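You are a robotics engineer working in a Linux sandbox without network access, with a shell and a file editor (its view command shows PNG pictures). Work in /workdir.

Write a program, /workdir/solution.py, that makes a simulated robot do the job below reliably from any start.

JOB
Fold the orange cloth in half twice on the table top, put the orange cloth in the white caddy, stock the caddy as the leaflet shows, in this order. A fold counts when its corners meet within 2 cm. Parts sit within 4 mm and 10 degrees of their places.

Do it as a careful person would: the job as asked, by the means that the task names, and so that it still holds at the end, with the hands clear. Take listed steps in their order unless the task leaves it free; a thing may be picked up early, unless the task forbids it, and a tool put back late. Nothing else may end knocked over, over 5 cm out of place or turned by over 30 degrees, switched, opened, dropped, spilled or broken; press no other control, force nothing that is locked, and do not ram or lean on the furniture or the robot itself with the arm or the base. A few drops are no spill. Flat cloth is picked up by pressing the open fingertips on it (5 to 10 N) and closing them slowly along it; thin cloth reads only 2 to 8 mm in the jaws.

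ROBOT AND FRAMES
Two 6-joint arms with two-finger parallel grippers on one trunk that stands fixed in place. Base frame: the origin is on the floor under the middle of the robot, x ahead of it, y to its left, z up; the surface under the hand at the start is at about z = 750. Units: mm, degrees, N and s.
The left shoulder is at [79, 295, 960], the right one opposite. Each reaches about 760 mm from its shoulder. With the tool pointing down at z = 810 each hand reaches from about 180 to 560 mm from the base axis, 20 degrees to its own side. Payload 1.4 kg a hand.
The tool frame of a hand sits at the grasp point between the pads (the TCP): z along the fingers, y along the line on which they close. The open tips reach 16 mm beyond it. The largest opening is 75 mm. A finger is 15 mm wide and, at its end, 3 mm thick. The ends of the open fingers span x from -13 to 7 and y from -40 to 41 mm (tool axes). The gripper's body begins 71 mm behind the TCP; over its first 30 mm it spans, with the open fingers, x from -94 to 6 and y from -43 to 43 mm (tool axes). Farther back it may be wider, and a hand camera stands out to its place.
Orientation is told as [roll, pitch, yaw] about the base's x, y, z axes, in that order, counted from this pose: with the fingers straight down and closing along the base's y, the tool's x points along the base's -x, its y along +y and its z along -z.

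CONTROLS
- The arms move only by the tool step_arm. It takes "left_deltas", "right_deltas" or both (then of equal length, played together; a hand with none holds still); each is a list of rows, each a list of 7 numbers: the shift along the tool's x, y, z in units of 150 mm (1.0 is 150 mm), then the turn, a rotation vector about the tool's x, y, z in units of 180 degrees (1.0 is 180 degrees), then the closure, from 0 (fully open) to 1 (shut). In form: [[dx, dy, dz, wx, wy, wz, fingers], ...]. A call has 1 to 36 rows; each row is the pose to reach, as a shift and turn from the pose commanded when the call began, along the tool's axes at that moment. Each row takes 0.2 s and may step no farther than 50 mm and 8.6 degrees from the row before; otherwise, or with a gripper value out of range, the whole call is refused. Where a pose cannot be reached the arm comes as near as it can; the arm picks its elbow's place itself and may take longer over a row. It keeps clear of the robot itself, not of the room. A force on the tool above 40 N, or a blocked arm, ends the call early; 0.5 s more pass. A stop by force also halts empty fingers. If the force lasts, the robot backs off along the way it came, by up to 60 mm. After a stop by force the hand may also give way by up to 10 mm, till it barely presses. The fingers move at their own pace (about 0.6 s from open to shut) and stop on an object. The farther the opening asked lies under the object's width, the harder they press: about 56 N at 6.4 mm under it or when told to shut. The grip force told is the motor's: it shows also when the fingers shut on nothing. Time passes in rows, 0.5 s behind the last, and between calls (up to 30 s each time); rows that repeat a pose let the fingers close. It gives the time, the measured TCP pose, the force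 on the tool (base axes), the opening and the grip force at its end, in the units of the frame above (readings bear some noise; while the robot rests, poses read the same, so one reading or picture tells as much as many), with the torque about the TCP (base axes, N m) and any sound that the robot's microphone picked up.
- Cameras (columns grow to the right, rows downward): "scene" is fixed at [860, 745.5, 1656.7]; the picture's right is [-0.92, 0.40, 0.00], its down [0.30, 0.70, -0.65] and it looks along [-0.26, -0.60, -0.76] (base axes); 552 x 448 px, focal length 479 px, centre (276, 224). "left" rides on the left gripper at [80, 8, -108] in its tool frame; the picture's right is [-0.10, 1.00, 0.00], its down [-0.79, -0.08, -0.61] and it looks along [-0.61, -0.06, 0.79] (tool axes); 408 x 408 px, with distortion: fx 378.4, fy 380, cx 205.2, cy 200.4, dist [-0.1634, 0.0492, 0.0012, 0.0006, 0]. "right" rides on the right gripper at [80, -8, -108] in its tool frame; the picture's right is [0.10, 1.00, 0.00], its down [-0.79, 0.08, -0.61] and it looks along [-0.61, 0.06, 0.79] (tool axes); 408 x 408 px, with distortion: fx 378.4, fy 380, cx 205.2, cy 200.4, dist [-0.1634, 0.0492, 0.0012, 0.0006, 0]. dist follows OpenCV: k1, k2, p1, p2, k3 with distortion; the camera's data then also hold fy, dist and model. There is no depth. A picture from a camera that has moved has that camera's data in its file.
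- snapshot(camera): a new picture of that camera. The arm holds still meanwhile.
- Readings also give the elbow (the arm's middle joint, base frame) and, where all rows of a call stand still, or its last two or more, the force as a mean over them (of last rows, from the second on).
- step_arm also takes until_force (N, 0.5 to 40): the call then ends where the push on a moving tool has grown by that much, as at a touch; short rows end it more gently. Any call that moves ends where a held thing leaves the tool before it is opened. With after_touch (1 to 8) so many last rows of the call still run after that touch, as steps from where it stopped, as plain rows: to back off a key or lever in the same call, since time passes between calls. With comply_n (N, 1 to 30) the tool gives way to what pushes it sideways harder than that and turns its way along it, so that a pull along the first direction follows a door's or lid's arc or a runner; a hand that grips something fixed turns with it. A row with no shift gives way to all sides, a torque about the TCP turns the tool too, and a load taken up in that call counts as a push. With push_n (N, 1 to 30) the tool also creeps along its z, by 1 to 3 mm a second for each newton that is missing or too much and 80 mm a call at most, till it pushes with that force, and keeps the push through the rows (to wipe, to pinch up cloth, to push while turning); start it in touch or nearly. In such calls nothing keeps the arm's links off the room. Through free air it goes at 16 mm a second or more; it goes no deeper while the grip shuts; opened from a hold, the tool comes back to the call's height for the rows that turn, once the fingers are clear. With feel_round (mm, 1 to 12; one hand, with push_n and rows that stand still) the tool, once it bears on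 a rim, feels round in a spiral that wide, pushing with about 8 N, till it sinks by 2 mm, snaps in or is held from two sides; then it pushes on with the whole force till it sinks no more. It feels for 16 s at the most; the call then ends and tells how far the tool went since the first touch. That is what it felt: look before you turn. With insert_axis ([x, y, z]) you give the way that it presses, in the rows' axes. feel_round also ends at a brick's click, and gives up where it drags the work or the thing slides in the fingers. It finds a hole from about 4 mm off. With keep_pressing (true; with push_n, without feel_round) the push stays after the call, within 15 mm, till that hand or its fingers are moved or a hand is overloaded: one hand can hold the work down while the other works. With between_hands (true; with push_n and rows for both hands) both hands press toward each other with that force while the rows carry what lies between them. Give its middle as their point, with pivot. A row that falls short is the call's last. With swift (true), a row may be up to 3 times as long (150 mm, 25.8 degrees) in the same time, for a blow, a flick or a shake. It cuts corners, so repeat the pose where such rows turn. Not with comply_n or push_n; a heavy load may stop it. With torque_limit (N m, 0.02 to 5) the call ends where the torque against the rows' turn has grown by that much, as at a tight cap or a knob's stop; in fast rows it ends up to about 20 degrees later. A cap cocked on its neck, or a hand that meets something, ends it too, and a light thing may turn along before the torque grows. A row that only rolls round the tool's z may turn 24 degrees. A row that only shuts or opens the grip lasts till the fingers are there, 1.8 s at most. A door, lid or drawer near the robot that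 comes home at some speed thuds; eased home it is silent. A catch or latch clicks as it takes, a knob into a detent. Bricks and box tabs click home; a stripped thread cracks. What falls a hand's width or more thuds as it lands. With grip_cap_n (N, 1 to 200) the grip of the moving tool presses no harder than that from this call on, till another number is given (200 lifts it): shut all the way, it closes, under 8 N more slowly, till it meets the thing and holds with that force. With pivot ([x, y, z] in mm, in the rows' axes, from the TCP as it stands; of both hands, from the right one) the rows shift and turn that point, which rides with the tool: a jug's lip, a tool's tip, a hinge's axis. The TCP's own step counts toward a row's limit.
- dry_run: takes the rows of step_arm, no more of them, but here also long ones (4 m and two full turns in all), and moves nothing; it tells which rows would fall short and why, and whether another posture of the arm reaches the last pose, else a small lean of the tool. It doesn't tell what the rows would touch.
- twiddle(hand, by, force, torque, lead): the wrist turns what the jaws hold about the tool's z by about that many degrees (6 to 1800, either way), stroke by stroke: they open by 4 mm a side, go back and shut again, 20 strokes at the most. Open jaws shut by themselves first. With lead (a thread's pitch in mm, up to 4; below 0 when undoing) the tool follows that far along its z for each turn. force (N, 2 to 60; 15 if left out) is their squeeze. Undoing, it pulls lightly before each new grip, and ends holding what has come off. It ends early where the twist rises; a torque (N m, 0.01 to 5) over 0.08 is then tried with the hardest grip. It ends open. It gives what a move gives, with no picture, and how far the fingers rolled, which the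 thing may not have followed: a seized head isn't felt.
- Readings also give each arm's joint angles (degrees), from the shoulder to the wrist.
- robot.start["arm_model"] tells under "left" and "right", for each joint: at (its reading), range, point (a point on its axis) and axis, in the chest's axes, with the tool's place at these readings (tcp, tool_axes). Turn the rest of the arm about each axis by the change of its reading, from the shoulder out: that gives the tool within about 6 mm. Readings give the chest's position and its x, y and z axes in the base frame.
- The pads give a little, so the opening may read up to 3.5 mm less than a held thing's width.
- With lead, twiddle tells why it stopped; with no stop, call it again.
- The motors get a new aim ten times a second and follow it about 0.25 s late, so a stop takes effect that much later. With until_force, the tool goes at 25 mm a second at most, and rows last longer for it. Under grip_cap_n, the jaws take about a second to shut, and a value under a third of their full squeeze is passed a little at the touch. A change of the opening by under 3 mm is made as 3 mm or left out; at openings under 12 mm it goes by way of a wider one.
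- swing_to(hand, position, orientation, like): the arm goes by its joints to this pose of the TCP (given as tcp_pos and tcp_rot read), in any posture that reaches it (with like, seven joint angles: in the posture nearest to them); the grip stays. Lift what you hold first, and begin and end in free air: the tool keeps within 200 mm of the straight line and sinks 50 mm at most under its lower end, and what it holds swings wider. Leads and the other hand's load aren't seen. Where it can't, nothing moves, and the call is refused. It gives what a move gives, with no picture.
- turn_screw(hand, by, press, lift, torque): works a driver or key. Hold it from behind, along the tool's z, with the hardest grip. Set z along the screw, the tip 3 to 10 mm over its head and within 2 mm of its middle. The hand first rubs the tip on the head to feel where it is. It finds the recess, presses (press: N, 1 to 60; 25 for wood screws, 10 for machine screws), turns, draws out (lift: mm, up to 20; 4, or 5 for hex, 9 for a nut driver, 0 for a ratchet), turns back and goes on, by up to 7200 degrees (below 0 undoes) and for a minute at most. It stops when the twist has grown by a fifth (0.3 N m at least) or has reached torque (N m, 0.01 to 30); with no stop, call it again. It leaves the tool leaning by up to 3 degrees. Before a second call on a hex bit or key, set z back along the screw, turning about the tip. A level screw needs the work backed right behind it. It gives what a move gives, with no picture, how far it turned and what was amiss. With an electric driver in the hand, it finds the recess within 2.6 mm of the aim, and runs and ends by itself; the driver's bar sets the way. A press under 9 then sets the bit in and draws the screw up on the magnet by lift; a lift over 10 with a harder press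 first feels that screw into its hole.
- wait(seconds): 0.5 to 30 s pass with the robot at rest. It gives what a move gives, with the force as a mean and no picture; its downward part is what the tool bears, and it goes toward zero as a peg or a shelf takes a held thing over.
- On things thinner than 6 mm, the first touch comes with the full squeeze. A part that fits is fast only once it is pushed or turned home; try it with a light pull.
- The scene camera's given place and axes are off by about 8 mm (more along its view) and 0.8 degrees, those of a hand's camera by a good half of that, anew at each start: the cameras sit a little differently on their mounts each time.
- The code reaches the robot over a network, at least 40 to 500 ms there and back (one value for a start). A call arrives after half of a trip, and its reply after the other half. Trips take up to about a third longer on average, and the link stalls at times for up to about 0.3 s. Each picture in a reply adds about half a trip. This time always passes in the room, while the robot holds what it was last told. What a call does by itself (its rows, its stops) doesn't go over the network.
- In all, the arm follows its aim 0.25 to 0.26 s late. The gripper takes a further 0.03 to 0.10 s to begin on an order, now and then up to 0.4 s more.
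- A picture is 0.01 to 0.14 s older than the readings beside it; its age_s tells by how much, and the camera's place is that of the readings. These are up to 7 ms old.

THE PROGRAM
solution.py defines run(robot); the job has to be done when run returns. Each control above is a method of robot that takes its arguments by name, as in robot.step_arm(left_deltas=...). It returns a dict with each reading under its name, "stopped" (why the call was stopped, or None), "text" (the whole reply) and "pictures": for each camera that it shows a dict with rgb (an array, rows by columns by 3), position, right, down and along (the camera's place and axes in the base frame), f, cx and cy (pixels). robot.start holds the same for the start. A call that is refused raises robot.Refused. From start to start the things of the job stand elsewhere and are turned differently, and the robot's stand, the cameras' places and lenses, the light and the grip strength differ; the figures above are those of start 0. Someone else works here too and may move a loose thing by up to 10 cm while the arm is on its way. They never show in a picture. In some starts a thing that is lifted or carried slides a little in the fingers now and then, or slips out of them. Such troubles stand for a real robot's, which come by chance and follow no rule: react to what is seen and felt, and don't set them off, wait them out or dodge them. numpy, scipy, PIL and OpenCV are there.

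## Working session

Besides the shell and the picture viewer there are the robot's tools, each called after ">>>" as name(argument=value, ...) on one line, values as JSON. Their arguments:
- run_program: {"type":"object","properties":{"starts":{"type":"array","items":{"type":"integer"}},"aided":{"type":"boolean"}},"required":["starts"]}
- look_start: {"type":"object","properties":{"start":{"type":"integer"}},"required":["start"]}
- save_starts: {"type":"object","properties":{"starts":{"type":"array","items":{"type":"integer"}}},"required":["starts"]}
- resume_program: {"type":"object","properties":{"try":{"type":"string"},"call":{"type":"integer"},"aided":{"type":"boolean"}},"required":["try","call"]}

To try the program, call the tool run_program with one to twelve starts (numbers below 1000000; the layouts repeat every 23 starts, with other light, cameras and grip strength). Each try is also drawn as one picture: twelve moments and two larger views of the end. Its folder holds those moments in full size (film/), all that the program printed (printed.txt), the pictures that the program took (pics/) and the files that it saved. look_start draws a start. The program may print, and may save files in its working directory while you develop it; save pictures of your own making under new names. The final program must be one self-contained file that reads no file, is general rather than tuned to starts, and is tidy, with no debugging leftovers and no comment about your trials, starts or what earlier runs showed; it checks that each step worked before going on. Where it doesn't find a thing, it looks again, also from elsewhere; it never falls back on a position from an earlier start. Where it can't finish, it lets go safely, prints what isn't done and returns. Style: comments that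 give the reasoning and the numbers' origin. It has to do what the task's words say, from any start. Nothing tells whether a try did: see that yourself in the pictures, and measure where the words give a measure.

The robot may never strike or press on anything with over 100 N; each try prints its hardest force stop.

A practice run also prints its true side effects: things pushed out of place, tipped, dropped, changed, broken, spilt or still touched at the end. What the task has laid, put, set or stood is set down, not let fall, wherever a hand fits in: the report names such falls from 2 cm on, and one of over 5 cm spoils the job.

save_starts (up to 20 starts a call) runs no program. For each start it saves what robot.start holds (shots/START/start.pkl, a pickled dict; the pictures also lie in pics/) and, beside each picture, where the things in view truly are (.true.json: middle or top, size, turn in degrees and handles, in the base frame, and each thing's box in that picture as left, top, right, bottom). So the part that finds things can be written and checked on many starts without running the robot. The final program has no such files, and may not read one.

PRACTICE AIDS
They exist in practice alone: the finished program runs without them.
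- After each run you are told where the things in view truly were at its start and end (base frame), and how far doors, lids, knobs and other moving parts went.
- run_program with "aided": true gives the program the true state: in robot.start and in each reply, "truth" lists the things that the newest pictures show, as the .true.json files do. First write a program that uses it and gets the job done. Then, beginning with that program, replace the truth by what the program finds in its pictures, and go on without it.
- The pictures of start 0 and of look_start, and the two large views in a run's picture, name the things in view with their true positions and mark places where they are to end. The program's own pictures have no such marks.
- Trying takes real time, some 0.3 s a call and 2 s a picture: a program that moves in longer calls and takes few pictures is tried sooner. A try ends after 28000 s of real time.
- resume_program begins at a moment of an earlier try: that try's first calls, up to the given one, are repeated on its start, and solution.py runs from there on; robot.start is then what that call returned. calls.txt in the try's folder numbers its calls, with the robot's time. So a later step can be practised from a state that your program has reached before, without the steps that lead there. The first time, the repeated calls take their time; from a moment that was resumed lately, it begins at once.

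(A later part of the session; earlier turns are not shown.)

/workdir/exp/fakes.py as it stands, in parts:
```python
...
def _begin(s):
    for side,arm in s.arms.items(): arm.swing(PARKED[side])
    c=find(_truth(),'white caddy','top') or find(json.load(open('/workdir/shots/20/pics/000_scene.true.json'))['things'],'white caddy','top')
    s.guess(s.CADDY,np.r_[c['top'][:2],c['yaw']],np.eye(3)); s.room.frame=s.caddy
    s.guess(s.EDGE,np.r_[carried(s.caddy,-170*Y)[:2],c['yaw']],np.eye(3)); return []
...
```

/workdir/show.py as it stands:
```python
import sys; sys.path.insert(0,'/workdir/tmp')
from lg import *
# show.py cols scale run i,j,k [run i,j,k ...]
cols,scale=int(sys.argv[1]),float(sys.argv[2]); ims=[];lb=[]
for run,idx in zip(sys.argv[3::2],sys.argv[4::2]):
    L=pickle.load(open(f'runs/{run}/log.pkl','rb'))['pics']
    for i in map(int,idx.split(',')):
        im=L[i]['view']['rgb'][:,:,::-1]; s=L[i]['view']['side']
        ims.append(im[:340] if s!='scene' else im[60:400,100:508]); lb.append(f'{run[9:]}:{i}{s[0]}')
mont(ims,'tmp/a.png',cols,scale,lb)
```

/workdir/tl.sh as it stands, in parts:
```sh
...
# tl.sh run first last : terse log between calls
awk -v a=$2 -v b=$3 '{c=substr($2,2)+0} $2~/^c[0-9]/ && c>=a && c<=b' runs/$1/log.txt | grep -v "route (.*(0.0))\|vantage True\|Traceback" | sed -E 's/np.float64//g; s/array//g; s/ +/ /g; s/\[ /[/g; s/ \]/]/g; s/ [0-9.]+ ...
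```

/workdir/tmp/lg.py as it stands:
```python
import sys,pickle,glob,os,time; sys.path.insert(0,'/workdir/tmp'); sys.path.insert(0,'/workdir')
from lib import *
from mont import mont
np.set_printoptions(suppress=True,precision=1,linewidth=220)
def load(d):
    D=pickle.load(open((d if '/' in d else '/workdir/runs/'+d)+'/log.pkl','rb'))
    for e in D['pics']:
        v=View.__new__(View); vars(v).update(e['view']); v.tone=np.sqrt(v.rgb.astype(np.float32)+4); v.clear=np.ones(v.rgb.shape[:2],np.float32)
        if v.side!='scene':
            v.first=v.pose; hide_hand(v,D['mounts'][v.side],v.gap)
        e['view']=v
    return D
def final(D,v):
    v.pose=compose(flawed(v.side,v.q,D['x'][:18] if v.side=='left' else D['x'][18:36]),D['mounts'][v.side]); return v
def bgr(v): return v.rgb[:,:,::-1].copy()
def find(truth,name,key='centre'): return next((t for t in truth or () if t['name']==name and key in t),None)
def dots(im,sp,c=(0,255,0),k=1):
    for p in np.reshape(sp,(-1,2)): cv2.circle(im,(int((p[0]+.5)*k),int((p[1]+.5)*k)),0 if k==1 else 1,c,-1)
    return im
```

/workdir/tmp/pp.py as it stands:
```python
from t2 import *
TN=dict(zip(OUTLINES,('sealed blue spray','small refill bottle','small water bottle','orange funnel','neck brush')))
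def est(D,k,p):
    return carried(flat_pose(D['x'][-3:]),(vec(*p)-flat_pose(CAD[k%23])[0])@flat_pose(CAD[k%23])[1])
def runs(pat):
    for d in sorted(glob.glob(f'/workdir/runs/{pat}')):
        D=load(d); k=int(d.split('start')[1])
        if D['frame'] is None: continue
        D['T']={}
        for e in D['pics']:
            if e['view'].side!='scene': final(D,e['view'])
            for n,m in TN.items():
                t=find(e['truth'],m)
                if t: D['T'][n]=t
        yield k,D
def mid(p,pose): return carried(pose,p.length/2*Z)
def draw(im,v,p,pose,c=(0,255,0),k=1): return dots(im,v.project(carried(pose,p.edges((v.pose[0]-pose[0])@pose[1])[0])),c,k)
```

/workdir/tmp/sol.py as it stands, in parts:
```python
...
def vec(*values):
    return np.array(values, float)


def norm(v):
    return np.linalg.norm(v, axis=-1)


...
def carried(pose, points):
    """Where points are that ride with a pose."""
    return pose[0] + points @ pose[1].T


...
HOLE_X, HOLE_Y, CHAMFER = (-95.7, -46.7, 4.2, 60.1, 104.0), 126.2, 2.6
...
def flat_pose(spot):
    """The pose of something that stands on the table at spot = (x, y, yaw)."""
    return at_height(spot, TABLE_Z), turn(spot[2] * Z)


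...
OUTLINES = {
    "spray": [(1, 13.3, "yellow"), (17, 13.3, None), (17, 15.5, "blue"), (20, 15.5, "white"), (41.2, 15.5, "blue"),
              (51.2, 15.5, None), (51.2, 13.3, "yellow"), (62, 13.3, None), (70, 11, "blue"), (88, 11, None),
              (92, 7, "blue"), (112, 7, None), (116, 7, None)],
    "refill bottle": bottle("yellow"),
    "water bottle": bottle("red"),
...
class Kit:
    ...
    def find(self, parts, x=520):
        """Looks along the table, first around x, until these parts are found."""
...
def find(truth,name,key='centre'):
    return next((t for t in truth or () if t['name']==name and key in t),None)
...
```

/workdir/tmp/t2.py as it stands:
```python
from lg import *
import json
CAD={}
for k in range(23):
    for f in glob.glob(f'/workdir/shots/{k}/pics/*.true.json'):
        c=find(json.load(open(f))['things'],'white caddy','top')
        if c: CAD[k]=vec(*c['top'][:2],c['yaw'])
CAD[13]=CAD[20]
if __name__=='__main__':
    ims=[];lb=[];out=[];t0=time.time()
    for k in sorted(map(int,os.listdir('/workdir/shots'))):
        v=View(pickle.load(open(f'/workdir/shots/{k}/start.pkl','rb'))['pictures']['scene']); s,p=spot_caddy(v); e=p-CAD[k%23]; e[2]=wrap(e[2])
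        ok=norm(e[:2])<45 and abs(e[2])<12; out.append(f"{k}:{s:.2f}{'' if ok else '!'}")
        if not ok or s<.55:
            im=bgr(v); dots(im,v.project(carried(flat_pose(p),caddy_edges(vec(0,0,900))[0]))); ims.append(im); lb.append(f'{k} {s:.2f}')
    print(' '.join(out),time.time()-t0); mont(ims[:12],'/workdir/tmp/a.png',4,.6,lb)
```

View /workdir/tmp/a.png

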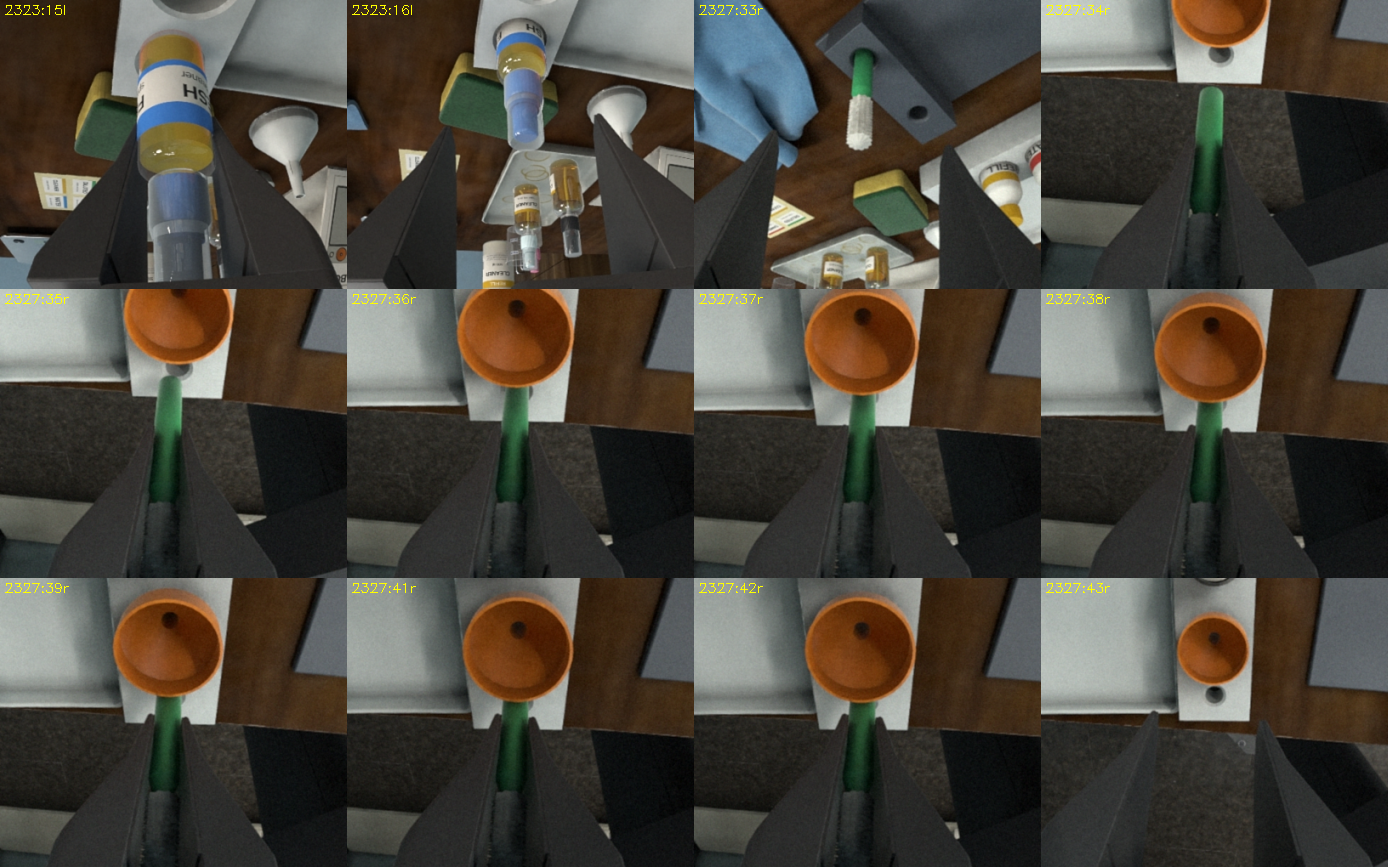

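```bash
cd /workdir; f(){ grep -v "route\|vantage\|^    \|^  File\|see_caddy\|PIC" runs/026_start$1/log.txt | sed -E 's/np.float64//g;s/array//g;s/  */ /g; s/(e \[[^]]*\]) \[[^]]*\]/\1/; s/\[ /[/g; s/^ ?[0-9.]+ //; s/ [0-9.]+s$//' ; }; for k in 2329 2330 2336 2337; do echo $k; f $k | awk '/plan funnel|plan spray/{n=NR} {a[NR]=$0} /TROUBLE/{if(n&&!(a[NR-1]~/held thing/)&&a[NR-1]!~/check water/){for(i=n;i<=NR&&i<n+30;i++)print a[i]; exit}}' | cut -c1-120; done
```

```text
2329
c131 ## plan funnel ('right', 13, ([-1., -3., 61.]), ([392.2, 91.6, 4. ]))
c132 go r 12 [532.5 194.7 79.2] e [-2.5 -2.6 0.1] F [0.1 0.1 0.1] gap 75.0 
c133 ## check funnel 0.85 [518.2 202.9 2. ] [1.8 3.9 0. ]
c134 go r 2 [522.3 200.9 65.8] e [0.4 0.8 1. ] F [0.1 0.1 0.9] gap 64.0 
c135 go r 4 [520.8 204.1 48.9] e [1.7 -1.4 1.6] F [0.1 -0.1 1.2] gap 64.0 
c136 go r 2 [520.4 203.3 47.7] e [0.8 -1. 0.4] F [0.7 -0.6 1.2] gap 64.0 
c137 grip [('r', 0, 44.1)] {'grip_cap_n': 15} 
c138 go r 6 [518.3 200.2 91.4] e [-0.2 0.4 1.6] F [-0.6 -0.1 -1.3] gap 44.1 
c139 go r 14 [394.7 85.8 113.3] e [-3.8 -2.3 -0.5] F [-0.2 -1.2 0.6] gap 44.1 
c140 ## in_hand True [13.3 -1.7 57.3] -165.5 [395.4 86.9 70.8]
c140 ## sight_seat (([0.3, -2.1, -0. ]), ([394.4, 92. , 4. ]))
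c141 go r 5 [392.9 92.3 88.3] e [-0.1 -0.2 -0.5] F [0.6 -0.8 1.1] gap 44.1 
c142 ## in_hand True [13.4 -1.6 57.1] -162.4 [393.8 92.2 45.3]
c142 ## sight_seat (([0.7, -2.3, -0. ]), ([394.5, 92.3, 4. ]))
c143 go r 7 [393.1 92.5 72.1] e [1.6 -0.1 8.5] F [0.1 -0.9 8. ] gap 44.1 
c144 ## in_hand True [19.4 -1.6 49.6] -163.2 [394.8 87. 35.2]
c144 ## sight_seat (([0.3, -1.7, 0. ]), ([393.9, 91.9, 4. ]))
c145 go r 4 [393.6 97.7 84. ] e [0.1 -1. -2.2] F [-2.8 -0.7 -0.2] gap 44.1 
c146 go r 7 [392.2 106.5 68.4] e [8.3 0.2 10.1] F [0.3 -0.7 4.9] gap 44.1 
c147 ## in_hand True [30.9 -1.6 44.6] -147.0 [394.1 88.3 32. ]
c147 ## sight_seat (([-0.4, -0.8, -0. ]), ([393. , 91.2, 4. ]))
c148 go r 8 [391. 95. 91.9] e [0.9 0.8 3.1] F [1.1 -0.1 0.2] gap 44.1 
c149 go r 8 [390.5 103.9 71.2] e [9.2 1.3 10.2] F [0.1 -1.1 5.5] gap 44.1 
c150 ## in_hand True [37.4 -1.4 35.9] -143.6 [392. 86.7 34.9]
c150 ## sight_seat (([0. , -1.4, -0. ]), ([393.6, 91.6, 4. ]))
c151 go r 4 [391.9 100.8 91.9] e [1. 1.4 5.7] F [2.7 0.4 -1. ] gap 44.1 
c152 go r 9 [392.6 110.1 68.9] e [9.9 0.7 10.5] F [-0.5 -1. 4.5] gap 44.1 
c153 ## in_hand True [41.9 -1.3 28. ] -143.0 [393.8 86.3 34.8]
c153 ## sight_seat (([-2. , -0.2, -0. ]), ([392.4, 89.6, 4. ]))
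c154 go r 4 [390.4 106. 85.4] e [2.2 1.6 2.8] F [-1.1 -0.1 -0.5] gap 44.1 
2330
c127 ## plan funnel ('left', 13, ([-2., 2., 61.]), ([380.9, 93.5, 4. ]))
c128 go l 6 [465.5 197.5 82.7] e [-2.1 -1.3 3.6] F [-2.3 1. 0.4] gap 74.9 
c129 ## check funnel 0.68 [463.1 211. 2. ] [2.9 -3.2 0. ]
c130 go l 2 [464.7 204.2 64.4] e [-2.1 -0.1 -0.5] F [-2.4 2.2 0.2] gap 64.3 
c131 go l 4 [462.9 213. 49.1] e [2.4 -2.1 1.8] F [-2.3 2.1 -0.3] gap 64.3 
c132 go l 2 [461.4 214.7 49.3] e [4.5 -2.2 2. ] F [2. -1.8 -0.3] gap 64.3 
c133 grip [('l', 0, 45.8)] {'grip_cap_n': 15} 
c133 TROUBLE Traceback (most recent call last):
2336
c142 ## plan funnel ('left', 13, ([0., 3., 61.]), ([392.6, 90. , 4. ]))
c143 go l 17 [502.6 220.4 81. ] e [0.4 -1.5 1.9] F [-3.4 2.1 0.7] gap 74.5 
c144 ## check funnel 0.68 [513.9 225.3 2. ] [5.4 -4.1 0. ]
c145 go l 2 [507.5 226.2 66.5] e [0.9 1.1 1.7] F [-4.2 1.9 -0.6] gap 63.5 
c146 go l 4 [515. 228.3 50.7] e [2.8 -2.3 3.4] F [-0.2 0.2 1. ] gap 63.5 
c147 go l 2 [513.3 225.2 45. ] e [-0.1 -0.7 -2.2] F [0.5 0.6 0.2] gap 63.5 
c148 grip [('l', 0, 45.2)] {'grip_cap_n': 15} 
c149 go l 6 [511.9 223. 82.4] e [-1.9 1.4 -7.5] F [-2. 0.8 -0.1] gap 45.2 
c150 go l 17 [391.8 86.9 112.7] e [-2.4 0.8 -1.1] F [-0.6 0.6 -0.2] gap 44.8 
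c151 ## in_hand True [10.5 -0.5 57.9] -165.9 [393.5 90.5 70.2]
c151 ## sight_seat (([0.4, -2. , -0. ]), ([394.6, 90.4, 4. ]))
c152 go l 5 [394.8 88.7 88.7] e [0.3 -0.8 0.1] F [0.4 -0.2 0. ] gap 44.8 
c153 ## in_hand True [10.2 -0.1 58. ] -167.5 [395.2 91. 45.3]
c153 ## sight_seat (([0.5, -1.5, -0. ]), ([394. , 90.5, 4. ]))
c154 go l 7 [393. 96.4 71.2] e [6.6 0.7 7.4] F [0.7 0.4 5.9] gap 44.8 
c155 ## in_hand True [11.7 -1.5 51. ] -166.5 [394.8 96.4 34.8]
c155 ## sight_seat (([-1.7, -2.3, -0. ]), ([394.9, 88.3, 4. ]))
c156 go l 4 [394.2 83.9 86.4] e [-1.6 -0.6 1.1] F [1.7 0.1 -0.2] gap 44.5 
c157 go l 8 [393.9 98.9 67. ] e [12.7 -0.2 9.6] F [1.8 1.2 5.3] gap 44.5 
c158 ## in_hand True [32.3 -2.2 52. ] -150.7 [396.7 80.3 23.6]
c158 ## sight_seat (([-0. , -2.4, -0. ]), ([395. , 89.9, 4. ]))
c159 go l 7 [393. 89.2 97.7] e [0.2 -0.2 2.5] F [1.8 0.8 -0.4] gap 44.1 
c160 go l 8 [393.4 92.1 69.5] e [3. -0.7 2.2] F [-0.1 0.6 2.4] gap 44.5 
c161 go l 6 [395. 110.8 56.2] e [17.8 -1.5 11.4] F [1.1 -0.3 3.6] gap 44.5 
c162 go l 10 [394.3 93.4 41.8] e [1.4 -0.8 1.5] F [2.2 0.1 -1.3] gap 44.1 
c163 go l 2 [394.6 92.9 41.7] e [-0.5 -0.3 -0. ] F [1.5 -1.3 -0.8] gap 44.1 
c164 grip [('l', (58.0), 58.1)] 
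c165 go l 5 [395.6 76. 71.4] e [0.4 -0.9 -0.3] F [1.3 -0.7 -1.6] gap 58.1 
c166 go l 2 [394.7 75.4 67.5] e [-1.3 -0.1 -2.2] F [-1.2 -0.2 1.5] gap 74.9 
c167 ## sight_seat (([0.4, -1.6, 0. ]), ([394.2, 90.4, 4. ]))
2337
c102 ## plan spray ('left', 26, ([2., 2., 57.]), ([357.2, 251.5, 4. ]))
c103 go l 11 [523.2 93.4 123.4] e [2.4 -1.1 -2.1] F [-0.9 1.7 -0.3] gap 75.0 
c104 ## check spray 0.49 [555.2 81.2 2. ] [-1.9 10.7 0. ]
c105 go l 6 [550.1 80.5 57.9] e [-0.7 0.4 -1.8] F [0.2 0.3 0.2] gap 49.1 
c106 go l 4 [557.5 81.5 42.9] e [0.4 -0.1 -0.5] F [0.1 -0.6 1. ] gap 49.1 
c107 grip [('l', 0, 29.9)] {'grip_cap_n': 40} 
c108 go l 6 [556.4 78.6 84.5] e [-0.8 2.5 -1.2] F [-0.1 0.8 -1.6] gap 29.9 
c109 go l 16 [355.3 255.4 111.9] e [2.6 0.8 2.2] F [-2.1 2. -0.4] gap 29.9 
c110 ## in_hand True [18. -0.3 51.1] -154.7 [355.1 257.1 73.9]
c110 ## sight_seat (([-4.4, -2.4, -0. ]), ([361.9, 250. , 4. ]))
c111 go l 5 [361.8 246.6 77. ] e [-2.1 1.6 -7.4] F [3.4 -1.9 -0.6] gap 29.9 
c112 ## in_hand True [18.2 -0.2 51. ] -154.4 [362.4 246.8 38.9]
c112 ## sight_seat (([-3.8, -2.4, -0. ]), ([361.5, 250.4, 4. ]))
c113 go l 7 [363. 249.2 70.3] e [-1.8 -0.7 10.7] F [0.5 -0.1 9. ] gap 29.9 
c114 ## in_hand True [18.4 -0.2 47.4] -157.6 [362.8 247.5 35. ]
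c114 ## sight_seat (([-4.4, -1.2, -0. ]), ([361.1, 249.1, 4. ]))
c115 go l 4 [360. 255.4 85.1] e [2.3 -1.3 0.8] F [-2. 1.9 -0.7] gap 29.9 
c116 go l 8 [360.1 255.9 70. ] e [2.4 -1.6 13.7] F [3.1 -1. 2.9] gap 29.9 
c117 ## in_hand True [18.4 -0.1 47.2] -157.8 [359.2 253.1 35.3]
c117 ## sight_seat (([-4.2, -1.7, -0. ]), ([361.3, 249.7, 4. ]))
c118 go l 4 [362.6 249.7 87. ] e [-1.4 0.7 3. ] F [-3.2 2.6 -1.6] gap 29.9 
c119 go l 8 [362.3 255.6 68.5] e [2.7 -2.9 12.3] F [1.8 -1.5 -0.5] gap 29.7 
c120 ## in_hand True [18.6 0. 45.3] -158.9 [361.5 252.7 32.5]
c120 ## sight_seat (([-4. , -1.2, -0. ]), ([360.8, 249.5, 4. ]))
c121 go l 4 [360.9 252.1 80.3] e [1.5 -0.1 -2.1] F [-2.2 2.2 -1.5] gap 29.7 
c122 go l 7 [361.7 252.2 69.3] e [0.9 -0.5 14.9] F [-2.5 1.5 1.4] gap 29.7 
c123 ## in_hand True [18.2 -0. 46.4] -158.6 [360.6 248.5 35.5]
c123 ## sight_seat (([-4.6, -1.5, -0. ]), ([361.4, 249.2, 4. ]))
c124 go l 4 [362.2 250.5 81.9] e [0.3 0.2 -1.3] F [-2.7 1.9 -1.2] gap 29.7 
c125 go l 8 [362.9 251.8 69.7] e [0.6 -1. 14.4] F [2.2 -1.4 2.7] gap 29.7 
```

```bash
cd /workdir; for k in 2329:140 2329:142 2329:144 2336:153 2336:155 2337:104 2337:110 2337:112 2337:114 2337:117 2337:123 2330:129; do grep " c${k#*:} PIC" runs/026_start${k%:*}/log.txt | awk -v k=${k%:*} '{printf "026_start"k" "$4" "}'; done > /tmp/args; python show.py 4 0.85 $(cat /tmp/args)
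```

```text
(no output)
```

View /workdir/tmp/a.png

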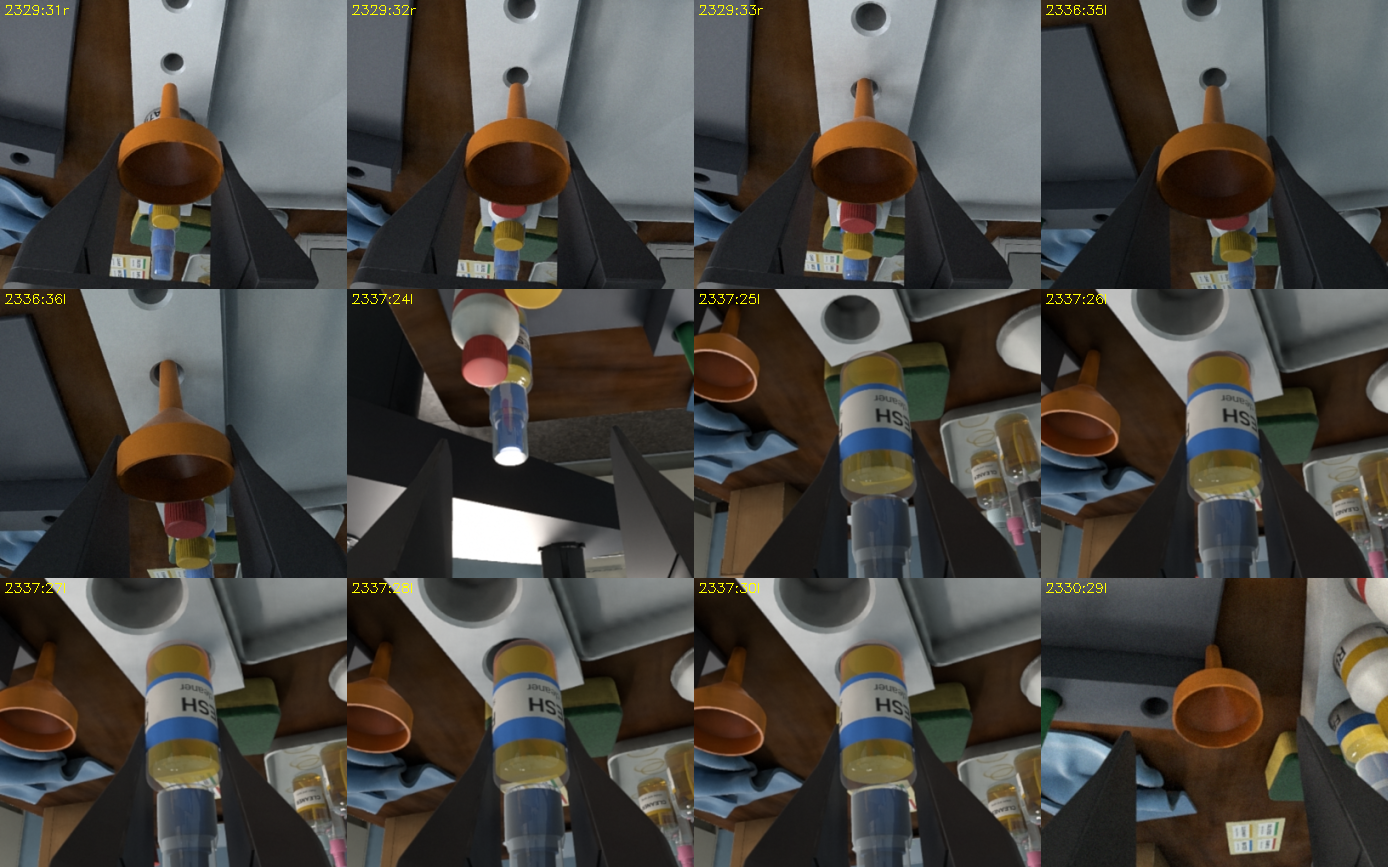

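```bash
cd /workdir; cat > tmp/t23.py <<'E'
from pp import *
import re
def show(k,name,idx=None):
    D=load(f'026_start{k}'); i=list(OUTLINES).index(name); out=[]
    for n,e in enumerate(D['pics']):
        if e['tag']!='stock' or e['view'].gap>48: continue
        T=find(e['truth'],TN[name]); C=find(e['truth'],'white caddy','top')
        if not T or not C or norm(vec(*T['centre'])-e['tool'][0])>45: continue
        c=flat_pose(np.r_[C['top'][:2],C['yaw']])
        ce=flat_pose(e['x'][-3:]); h=carried(ce,vec(HOLE_X[i],HOLE_Y,0))
        out.append(f"{n}: z{T['foot_top_z'][0]-786:.0f} t{T['tilt']}")
    print(k,name,*out,sep=' | ')
for k in (2323,2327,2328,2329,2330,2332,2336,2337,2338,2339):
    for n in OUTLINES: show(k,n)
E
cd tmp; python t23.py | grep "| .*|"
```

```text
2323 | spray | 14: z41 t1 | 15: z1 t0
2327 | spray | 17: z40 t0 | 18: z11 t1 | 19: z-5 t1
2327 | refill bottle | 22: z39 t1 | 23: z15 t1
2327 | water bottle | 26: z38 t0 | 27: z14 t0
2327 | funnel | 30: z39 t1 | 31: z14 t1
2327 | brush | 34: z39 t1 | 35: z16 t2 | 36: z-1 t5 | 37: z-1 t5 | 38: z0 t5 | 39: z-1 t5 | 40: z-1 t5 | 41: z-1 t5 | 42: z-1 t5
2328 | spray | 23: z37 t1 | 24: z12 t2
2328 | refill bottle | 27: z25 t0 | 28: z2 t6
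2328 | water bottle | 31: z34 t0 | 32: z8 t2
2328 | funnel | 35: z31 t1 | 36: z8 t2
2328 | brush | 39: z38 t1 | 40: z17 t1 | 41: z-1 t5
2329 | spray | 19: z36 t1 | 20: z8 t3
2329 | refill bottle | 23: z34 t1 | 24: z12 t0
2329 | water bottle | 27: z38 t0 | 28: z12 t0 | 38: z-33 t2 | 39: z-33 t3 | 48: z-32 t2 | 49: z-33 t3
2329 | funnel | 31: z39 t2 | 32: z14 t2 | 33: z-1 t2 | 34: z-7 t14 | 35: z-3 t7 | 36: z-9 t20 | 37: z-14 t35 | 38: z-19 t47 | 39: z-19 t47 | 41: z19 t44 | 42: z1 t29 | 43: z0 t28 | 45: z24 t24 | 46: z1 t23 | 47: z-13 t30 | 48: z-16 t39 | 49: z-19 t47 | 65: z46 t70 | 66: z54 t89
2330 | spray | 18: z31 t1 | 19: z4 t1
2330 | refill bottle | 22: z34 t1 | 23: z10 t0
2330 | water bottle | 26: z39 t1 | 27: z6 t1
2332 | spray | 22: z39 t0 | 23: z14 t4
2332 | refill bottle | 26: z45 t1 | 27: z17 t1
2332 | water bottle | 30: z22 t2 | 31: z5 t2
2332 | funnel | 34: z32 t0 | 35: z9 t0
2332 | brush | 38: z41 t1 | 39: z15 t1 | 40: z0 t1 | 41: z-1 t18 | 42: z-1 t16
2336 | spray | 22: z9 t3 | 23: z2 t4
2336 | refill bottle | 26: z35 t1 | 27: z13 t1
2336 | water bottle | 30: z37 t1 | 31: z14 t0
2336 | funnel | 34: z39 t0 | 35: z14 t2 | 36: z-6 t10 | 37: z-12 t28
2337 | spray | 25: z41 t1 | 26: z5 t1 | 27: z0 t0 | 28: z-1 t3 | 29: z-6 t2 | 30: z-2 t4 | 31: z-2 t3 | 32: z-3 t3
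2338 | spray | 26: z36 t1 | 27: z16 t1 | 28: z0 t1 | 29: z0 t1 | 30: z-1 t2 | 31: z-1 t3 | 32: z-1 t3 | 33: z-1 t2 | 34: z-1 t2 | 36: z40 t3 | 37: z9 t2
2338 | refill bottle | 40: z39 t1 | 41: z22 t1
2338 | water bottle | 44: z48 t1 | 45: z14 t1
2338 | funnel | 48: z37 t1 | 49: z14 t1
2338 | brush | 52: z48 t2 | 53: z14 t1 | 54: z0 t1 | 55: z-1 t14
2339 | spray | 18: z38 t1 | 19: z12 t1
```

```bash
cd /workdir; f(){ grep -v "route\|vantage\|^    \|^  File\|see_caddy\|PIC\|plan.*None" runs/026_start$1/log.txt | sed -E 's/np.float64//g;s/array//g;s/  */ /g; s/\[ /[/g; s/^ ?[0-9.]+ //; s/ [0-9.]+s$//' ; }; echo 2342; f 2342 | grep -A40 -m1 wall_grip | grep "wall_grip\|locate\|grip\|go . [123][0-9]" | cut -c1-130;  f 2342 | grep "locate"; echo 2328; f 2328 | grep  "wall_grip\|locate\|grip_cap_n': 200" | cut -c1-130; for k in 2323 2329 2332 2338; do f $k | grep "locate\|wall_g" | tr '\n' ' ' | sed 's/##//g'; echo; done; for k in 2328 2337; do echo $k; f $k | grep -B11 -m1 TROUBLE | cut -c1-130; done
```

```text
2342
c35 ## wall_grip left [109.9 -94.8 23.7] 45
c36 go l 14 [102.2 72.4 65.2] e [-4.5 -0.9 -0.6] [-0.1 1.1 -0.6] F [-3.6 2. -0.1] gap 74.5 
c40 grip [('l', 0, 3.8)] {'grip_cap_n': 200} 
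c41 go l 31 [145. 39.7 12.9] e [8.4 8.8 1.8] [0.1 -0.5 4.7] F [-0.5 2. 0.3] gap 3.8 
c43 grip [('l', 24, 23.8)] 
c46 ## locate [258.2 153.4 -84.9]
c46 ## wall_grip left [107.5 -94.8 25.3] 35
c51 grip [('l', 0, 3.8)] {'grip_cap_n': 200} 
c54 grip [('l', 24, 23.8)] 
c57 ## locate [260.4 151. -84.9]
c57 ## wall_grip left [107.5 -94.8 25.3] 35
c61 ## locate [260.4 150.9 -84.9]
c65 grip [('l', 0, 3.8)] {'grip_cap_n': 200} 
c68 grip [('l', 24, 23.8)] 
c71 ## locate [261.2 149.5 -84.9]
c46 ## locate [258.2 153.4 -84.9]
c57 ## locate [260.4 151. -84.9]
c61 ## locate [260.4 150.9 -84.9]
c71 ## locate [261.2 149.5 -84.9]
2328
c62 ## wall_grip left [109.9 -94.8 23.7] 45
c67 grip [('l', 0, 3.8)] {'grip_cap_n': 200} 
c73 ## locate [275.2 149.6 -85.9]
c73 ## wall_grip left [122.8 -67.5 25.3] 35
c77 ## locate [276.8 150.6 -85.7]
c81 grip [('l', 0, 3.8)] {'grip_cap_n': 200} 
c87 ## locate [286.6 146. -87.3]
c183 ## wall_grip left [109.9 -94.8 23.7] 45
c187 ## locate [286.6 146.4 -87.3]
c191 grip [('l', 0, 3.8)] {'grip_cap_n': 200} 
c197 ## locate [32.2 213.6 -3.8]
c197 ## wall_grip left [122.8 -84.9 23.7] 45
c201 ## locate [32.6 213.8 -4. ]
c205 grip [('l', 0, 3.8)] {'grip_cap_n': 200} 
c211 ## locate [32.4 214.2 -4.4]
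c211 ## wall_grip left [109.9 -94.8 23.7] 45
c215 ## locate [31.9 214. -4.1]
c219 grip [('l', 0, 3.8)] {'grip_cap_n': 200} 
c225 ## locate [31.2 213.8 -4. ]
c35  wall_grip left [34.9 -94.8 23.7] 45 c39  locate [-1.3 197.5 0.2] c49  locate [278.3 151.2 -87.3] 
c53  wall_grip left [122.8 -1.3 25.9] 30 c64  locate [281.1 159.7 -85.1] c64  wall_grip left [56.3 -94.8 25.9] 30 c68  locate [281.6 158.5 -85.1] c78  locate [291.9 147.2 -87.4] 
c70  wall_grip left [84.9 -94.8 23.7] 45 c74  locate [0.2 199.2 0. ] c84  locate [271.1 149.7 -86.1] c84  wall_grip left [82.5 -94.8 25.3] 35 c88  locate [273.3 148.4 -86.2] c98  locate [279. 144.8 -86.8] 
c110  wall_grip left [59.9 -94.8 23.7] 45 c114  locate [-7.7 202.2 -0.3] c124  locate [259.1 151.4 -86.3] 
2328
c32 go l 6 [413. 114.3 52. ] e [-2. -0.2 -6.3] [0.2 0.8 0.1] F [1. 0.1 -1.2] gap 34.4 
c33 go r 17 [938.9 345.4 232.6] e [-2. 1.7 -1.7] [-0.1 0.2 0.1] F [-0.3 1. -2. ] gap 75.0 
c34 go l 26 [641.1 88.4 71.4] e [-3.7 6.9 -11.9] [2.5 1. 0.3] F [-0.1 -0.3 0.4] gap 34.4 
c35 go l 2 [641.9 88.3 59.7] e [-4.1 6.5 -10.7] [2.2 1.5 -0. ] F [-0.2 -1. 0.2] gap 34.4 
c36 ## in_hand True [42. -0.2 40.2] -119.8 [642.6 90. 15.2]
c37 go l 7 [639.8 91.5 45.4] e [1.3 -1.9 4.3] [-1. -0.9 -0.4] F [-0.5 1.2 2.4] gap 34.4 
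c38 go l 2 [639.4 91.8 45.6] e [0.4 0.1 0.2] [-0.1 -0.1 -0.1] F [-0.2 0.9 1.2] gap 34.4 
c39 grip [('l', (48.0), 48.5)] 
c40 go l 5 [624. 66. 62.1] e [0.9 -0.9 1.1] [-0.3 -0.5 -0.4] F [0.3 -1.8 -1.1] gap 48.5 
c41 go l 2 [611.9 47.9 77.7] e [2.8 -3.1 3.3] [-0.8 -0.4 -0. ] F [0.2 -1.1 -1.2] gap 68.4 
c42 ## check refill bottle 0.12 [634. 79.6 2. ] [-5.7 14.6 0. ]
c42 TROUBLE Traceback (most recent call last):
2337
c61 grip [('l', 0, 34.8)] {'grip_cap_n': 40} 
c62 go l 6 [331.7 134.5 54.8] e [-1.2 1.2 -4.5] [0.6 0.6 -0.3] F [0.6 0.1 -2.5] gap 34.5 
c63 go l 23 [511.1 65.2 69. ] e [-7.1 7.7 -11.9] [2.7 2.1 0.1] F [1.1 -0.5 1.3] gap 34.5 
c64 go l 2 [510.5 68.6 59.7] e [-4.4 5.9 -8.4] [1.9 1.4 0.3] F [-0.9 -0.3 0.9] gap 34.5 
c65 ## in_hand True [43.2 1.4 32.5] -113.0 [508.3 68.3 18.9]
c66 go l 7 [513.1 78.6 51.7] e [4.2 -6.5 12.6] [-2.4 -1.7 -0.1] F [-1.3 2. 4.6] gap 34.5 
c67 go l 2 [513.5 79.1 52.4] e [0.1 -0.6 0.6] [-0.2 -0.1 0. ] F [-2.3 1.1 1.2] gap 34.5 
c68 grip [('l', (48.0), 47.5)] 
c69 go l 5 [502.6 44.9 65.3] e [-0.7 1.1 3.1] [-0.1 -0.5 -0.1] F [0.2 -0.4 -1.4] gap 47.5 
c70 go l 4 [493.8 17.7 76.4] e [0.4 0.3 2.9] [-0.6 -0.4 0.2] F [-0.5 -0.8 -2.1] gap 67.5 
c71 ## check water bottle 0.13 [542.7 71.1 2. ] [-27.6 -15. 0. ]
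c71 TROUBLE Traceback (most recent call last):
```

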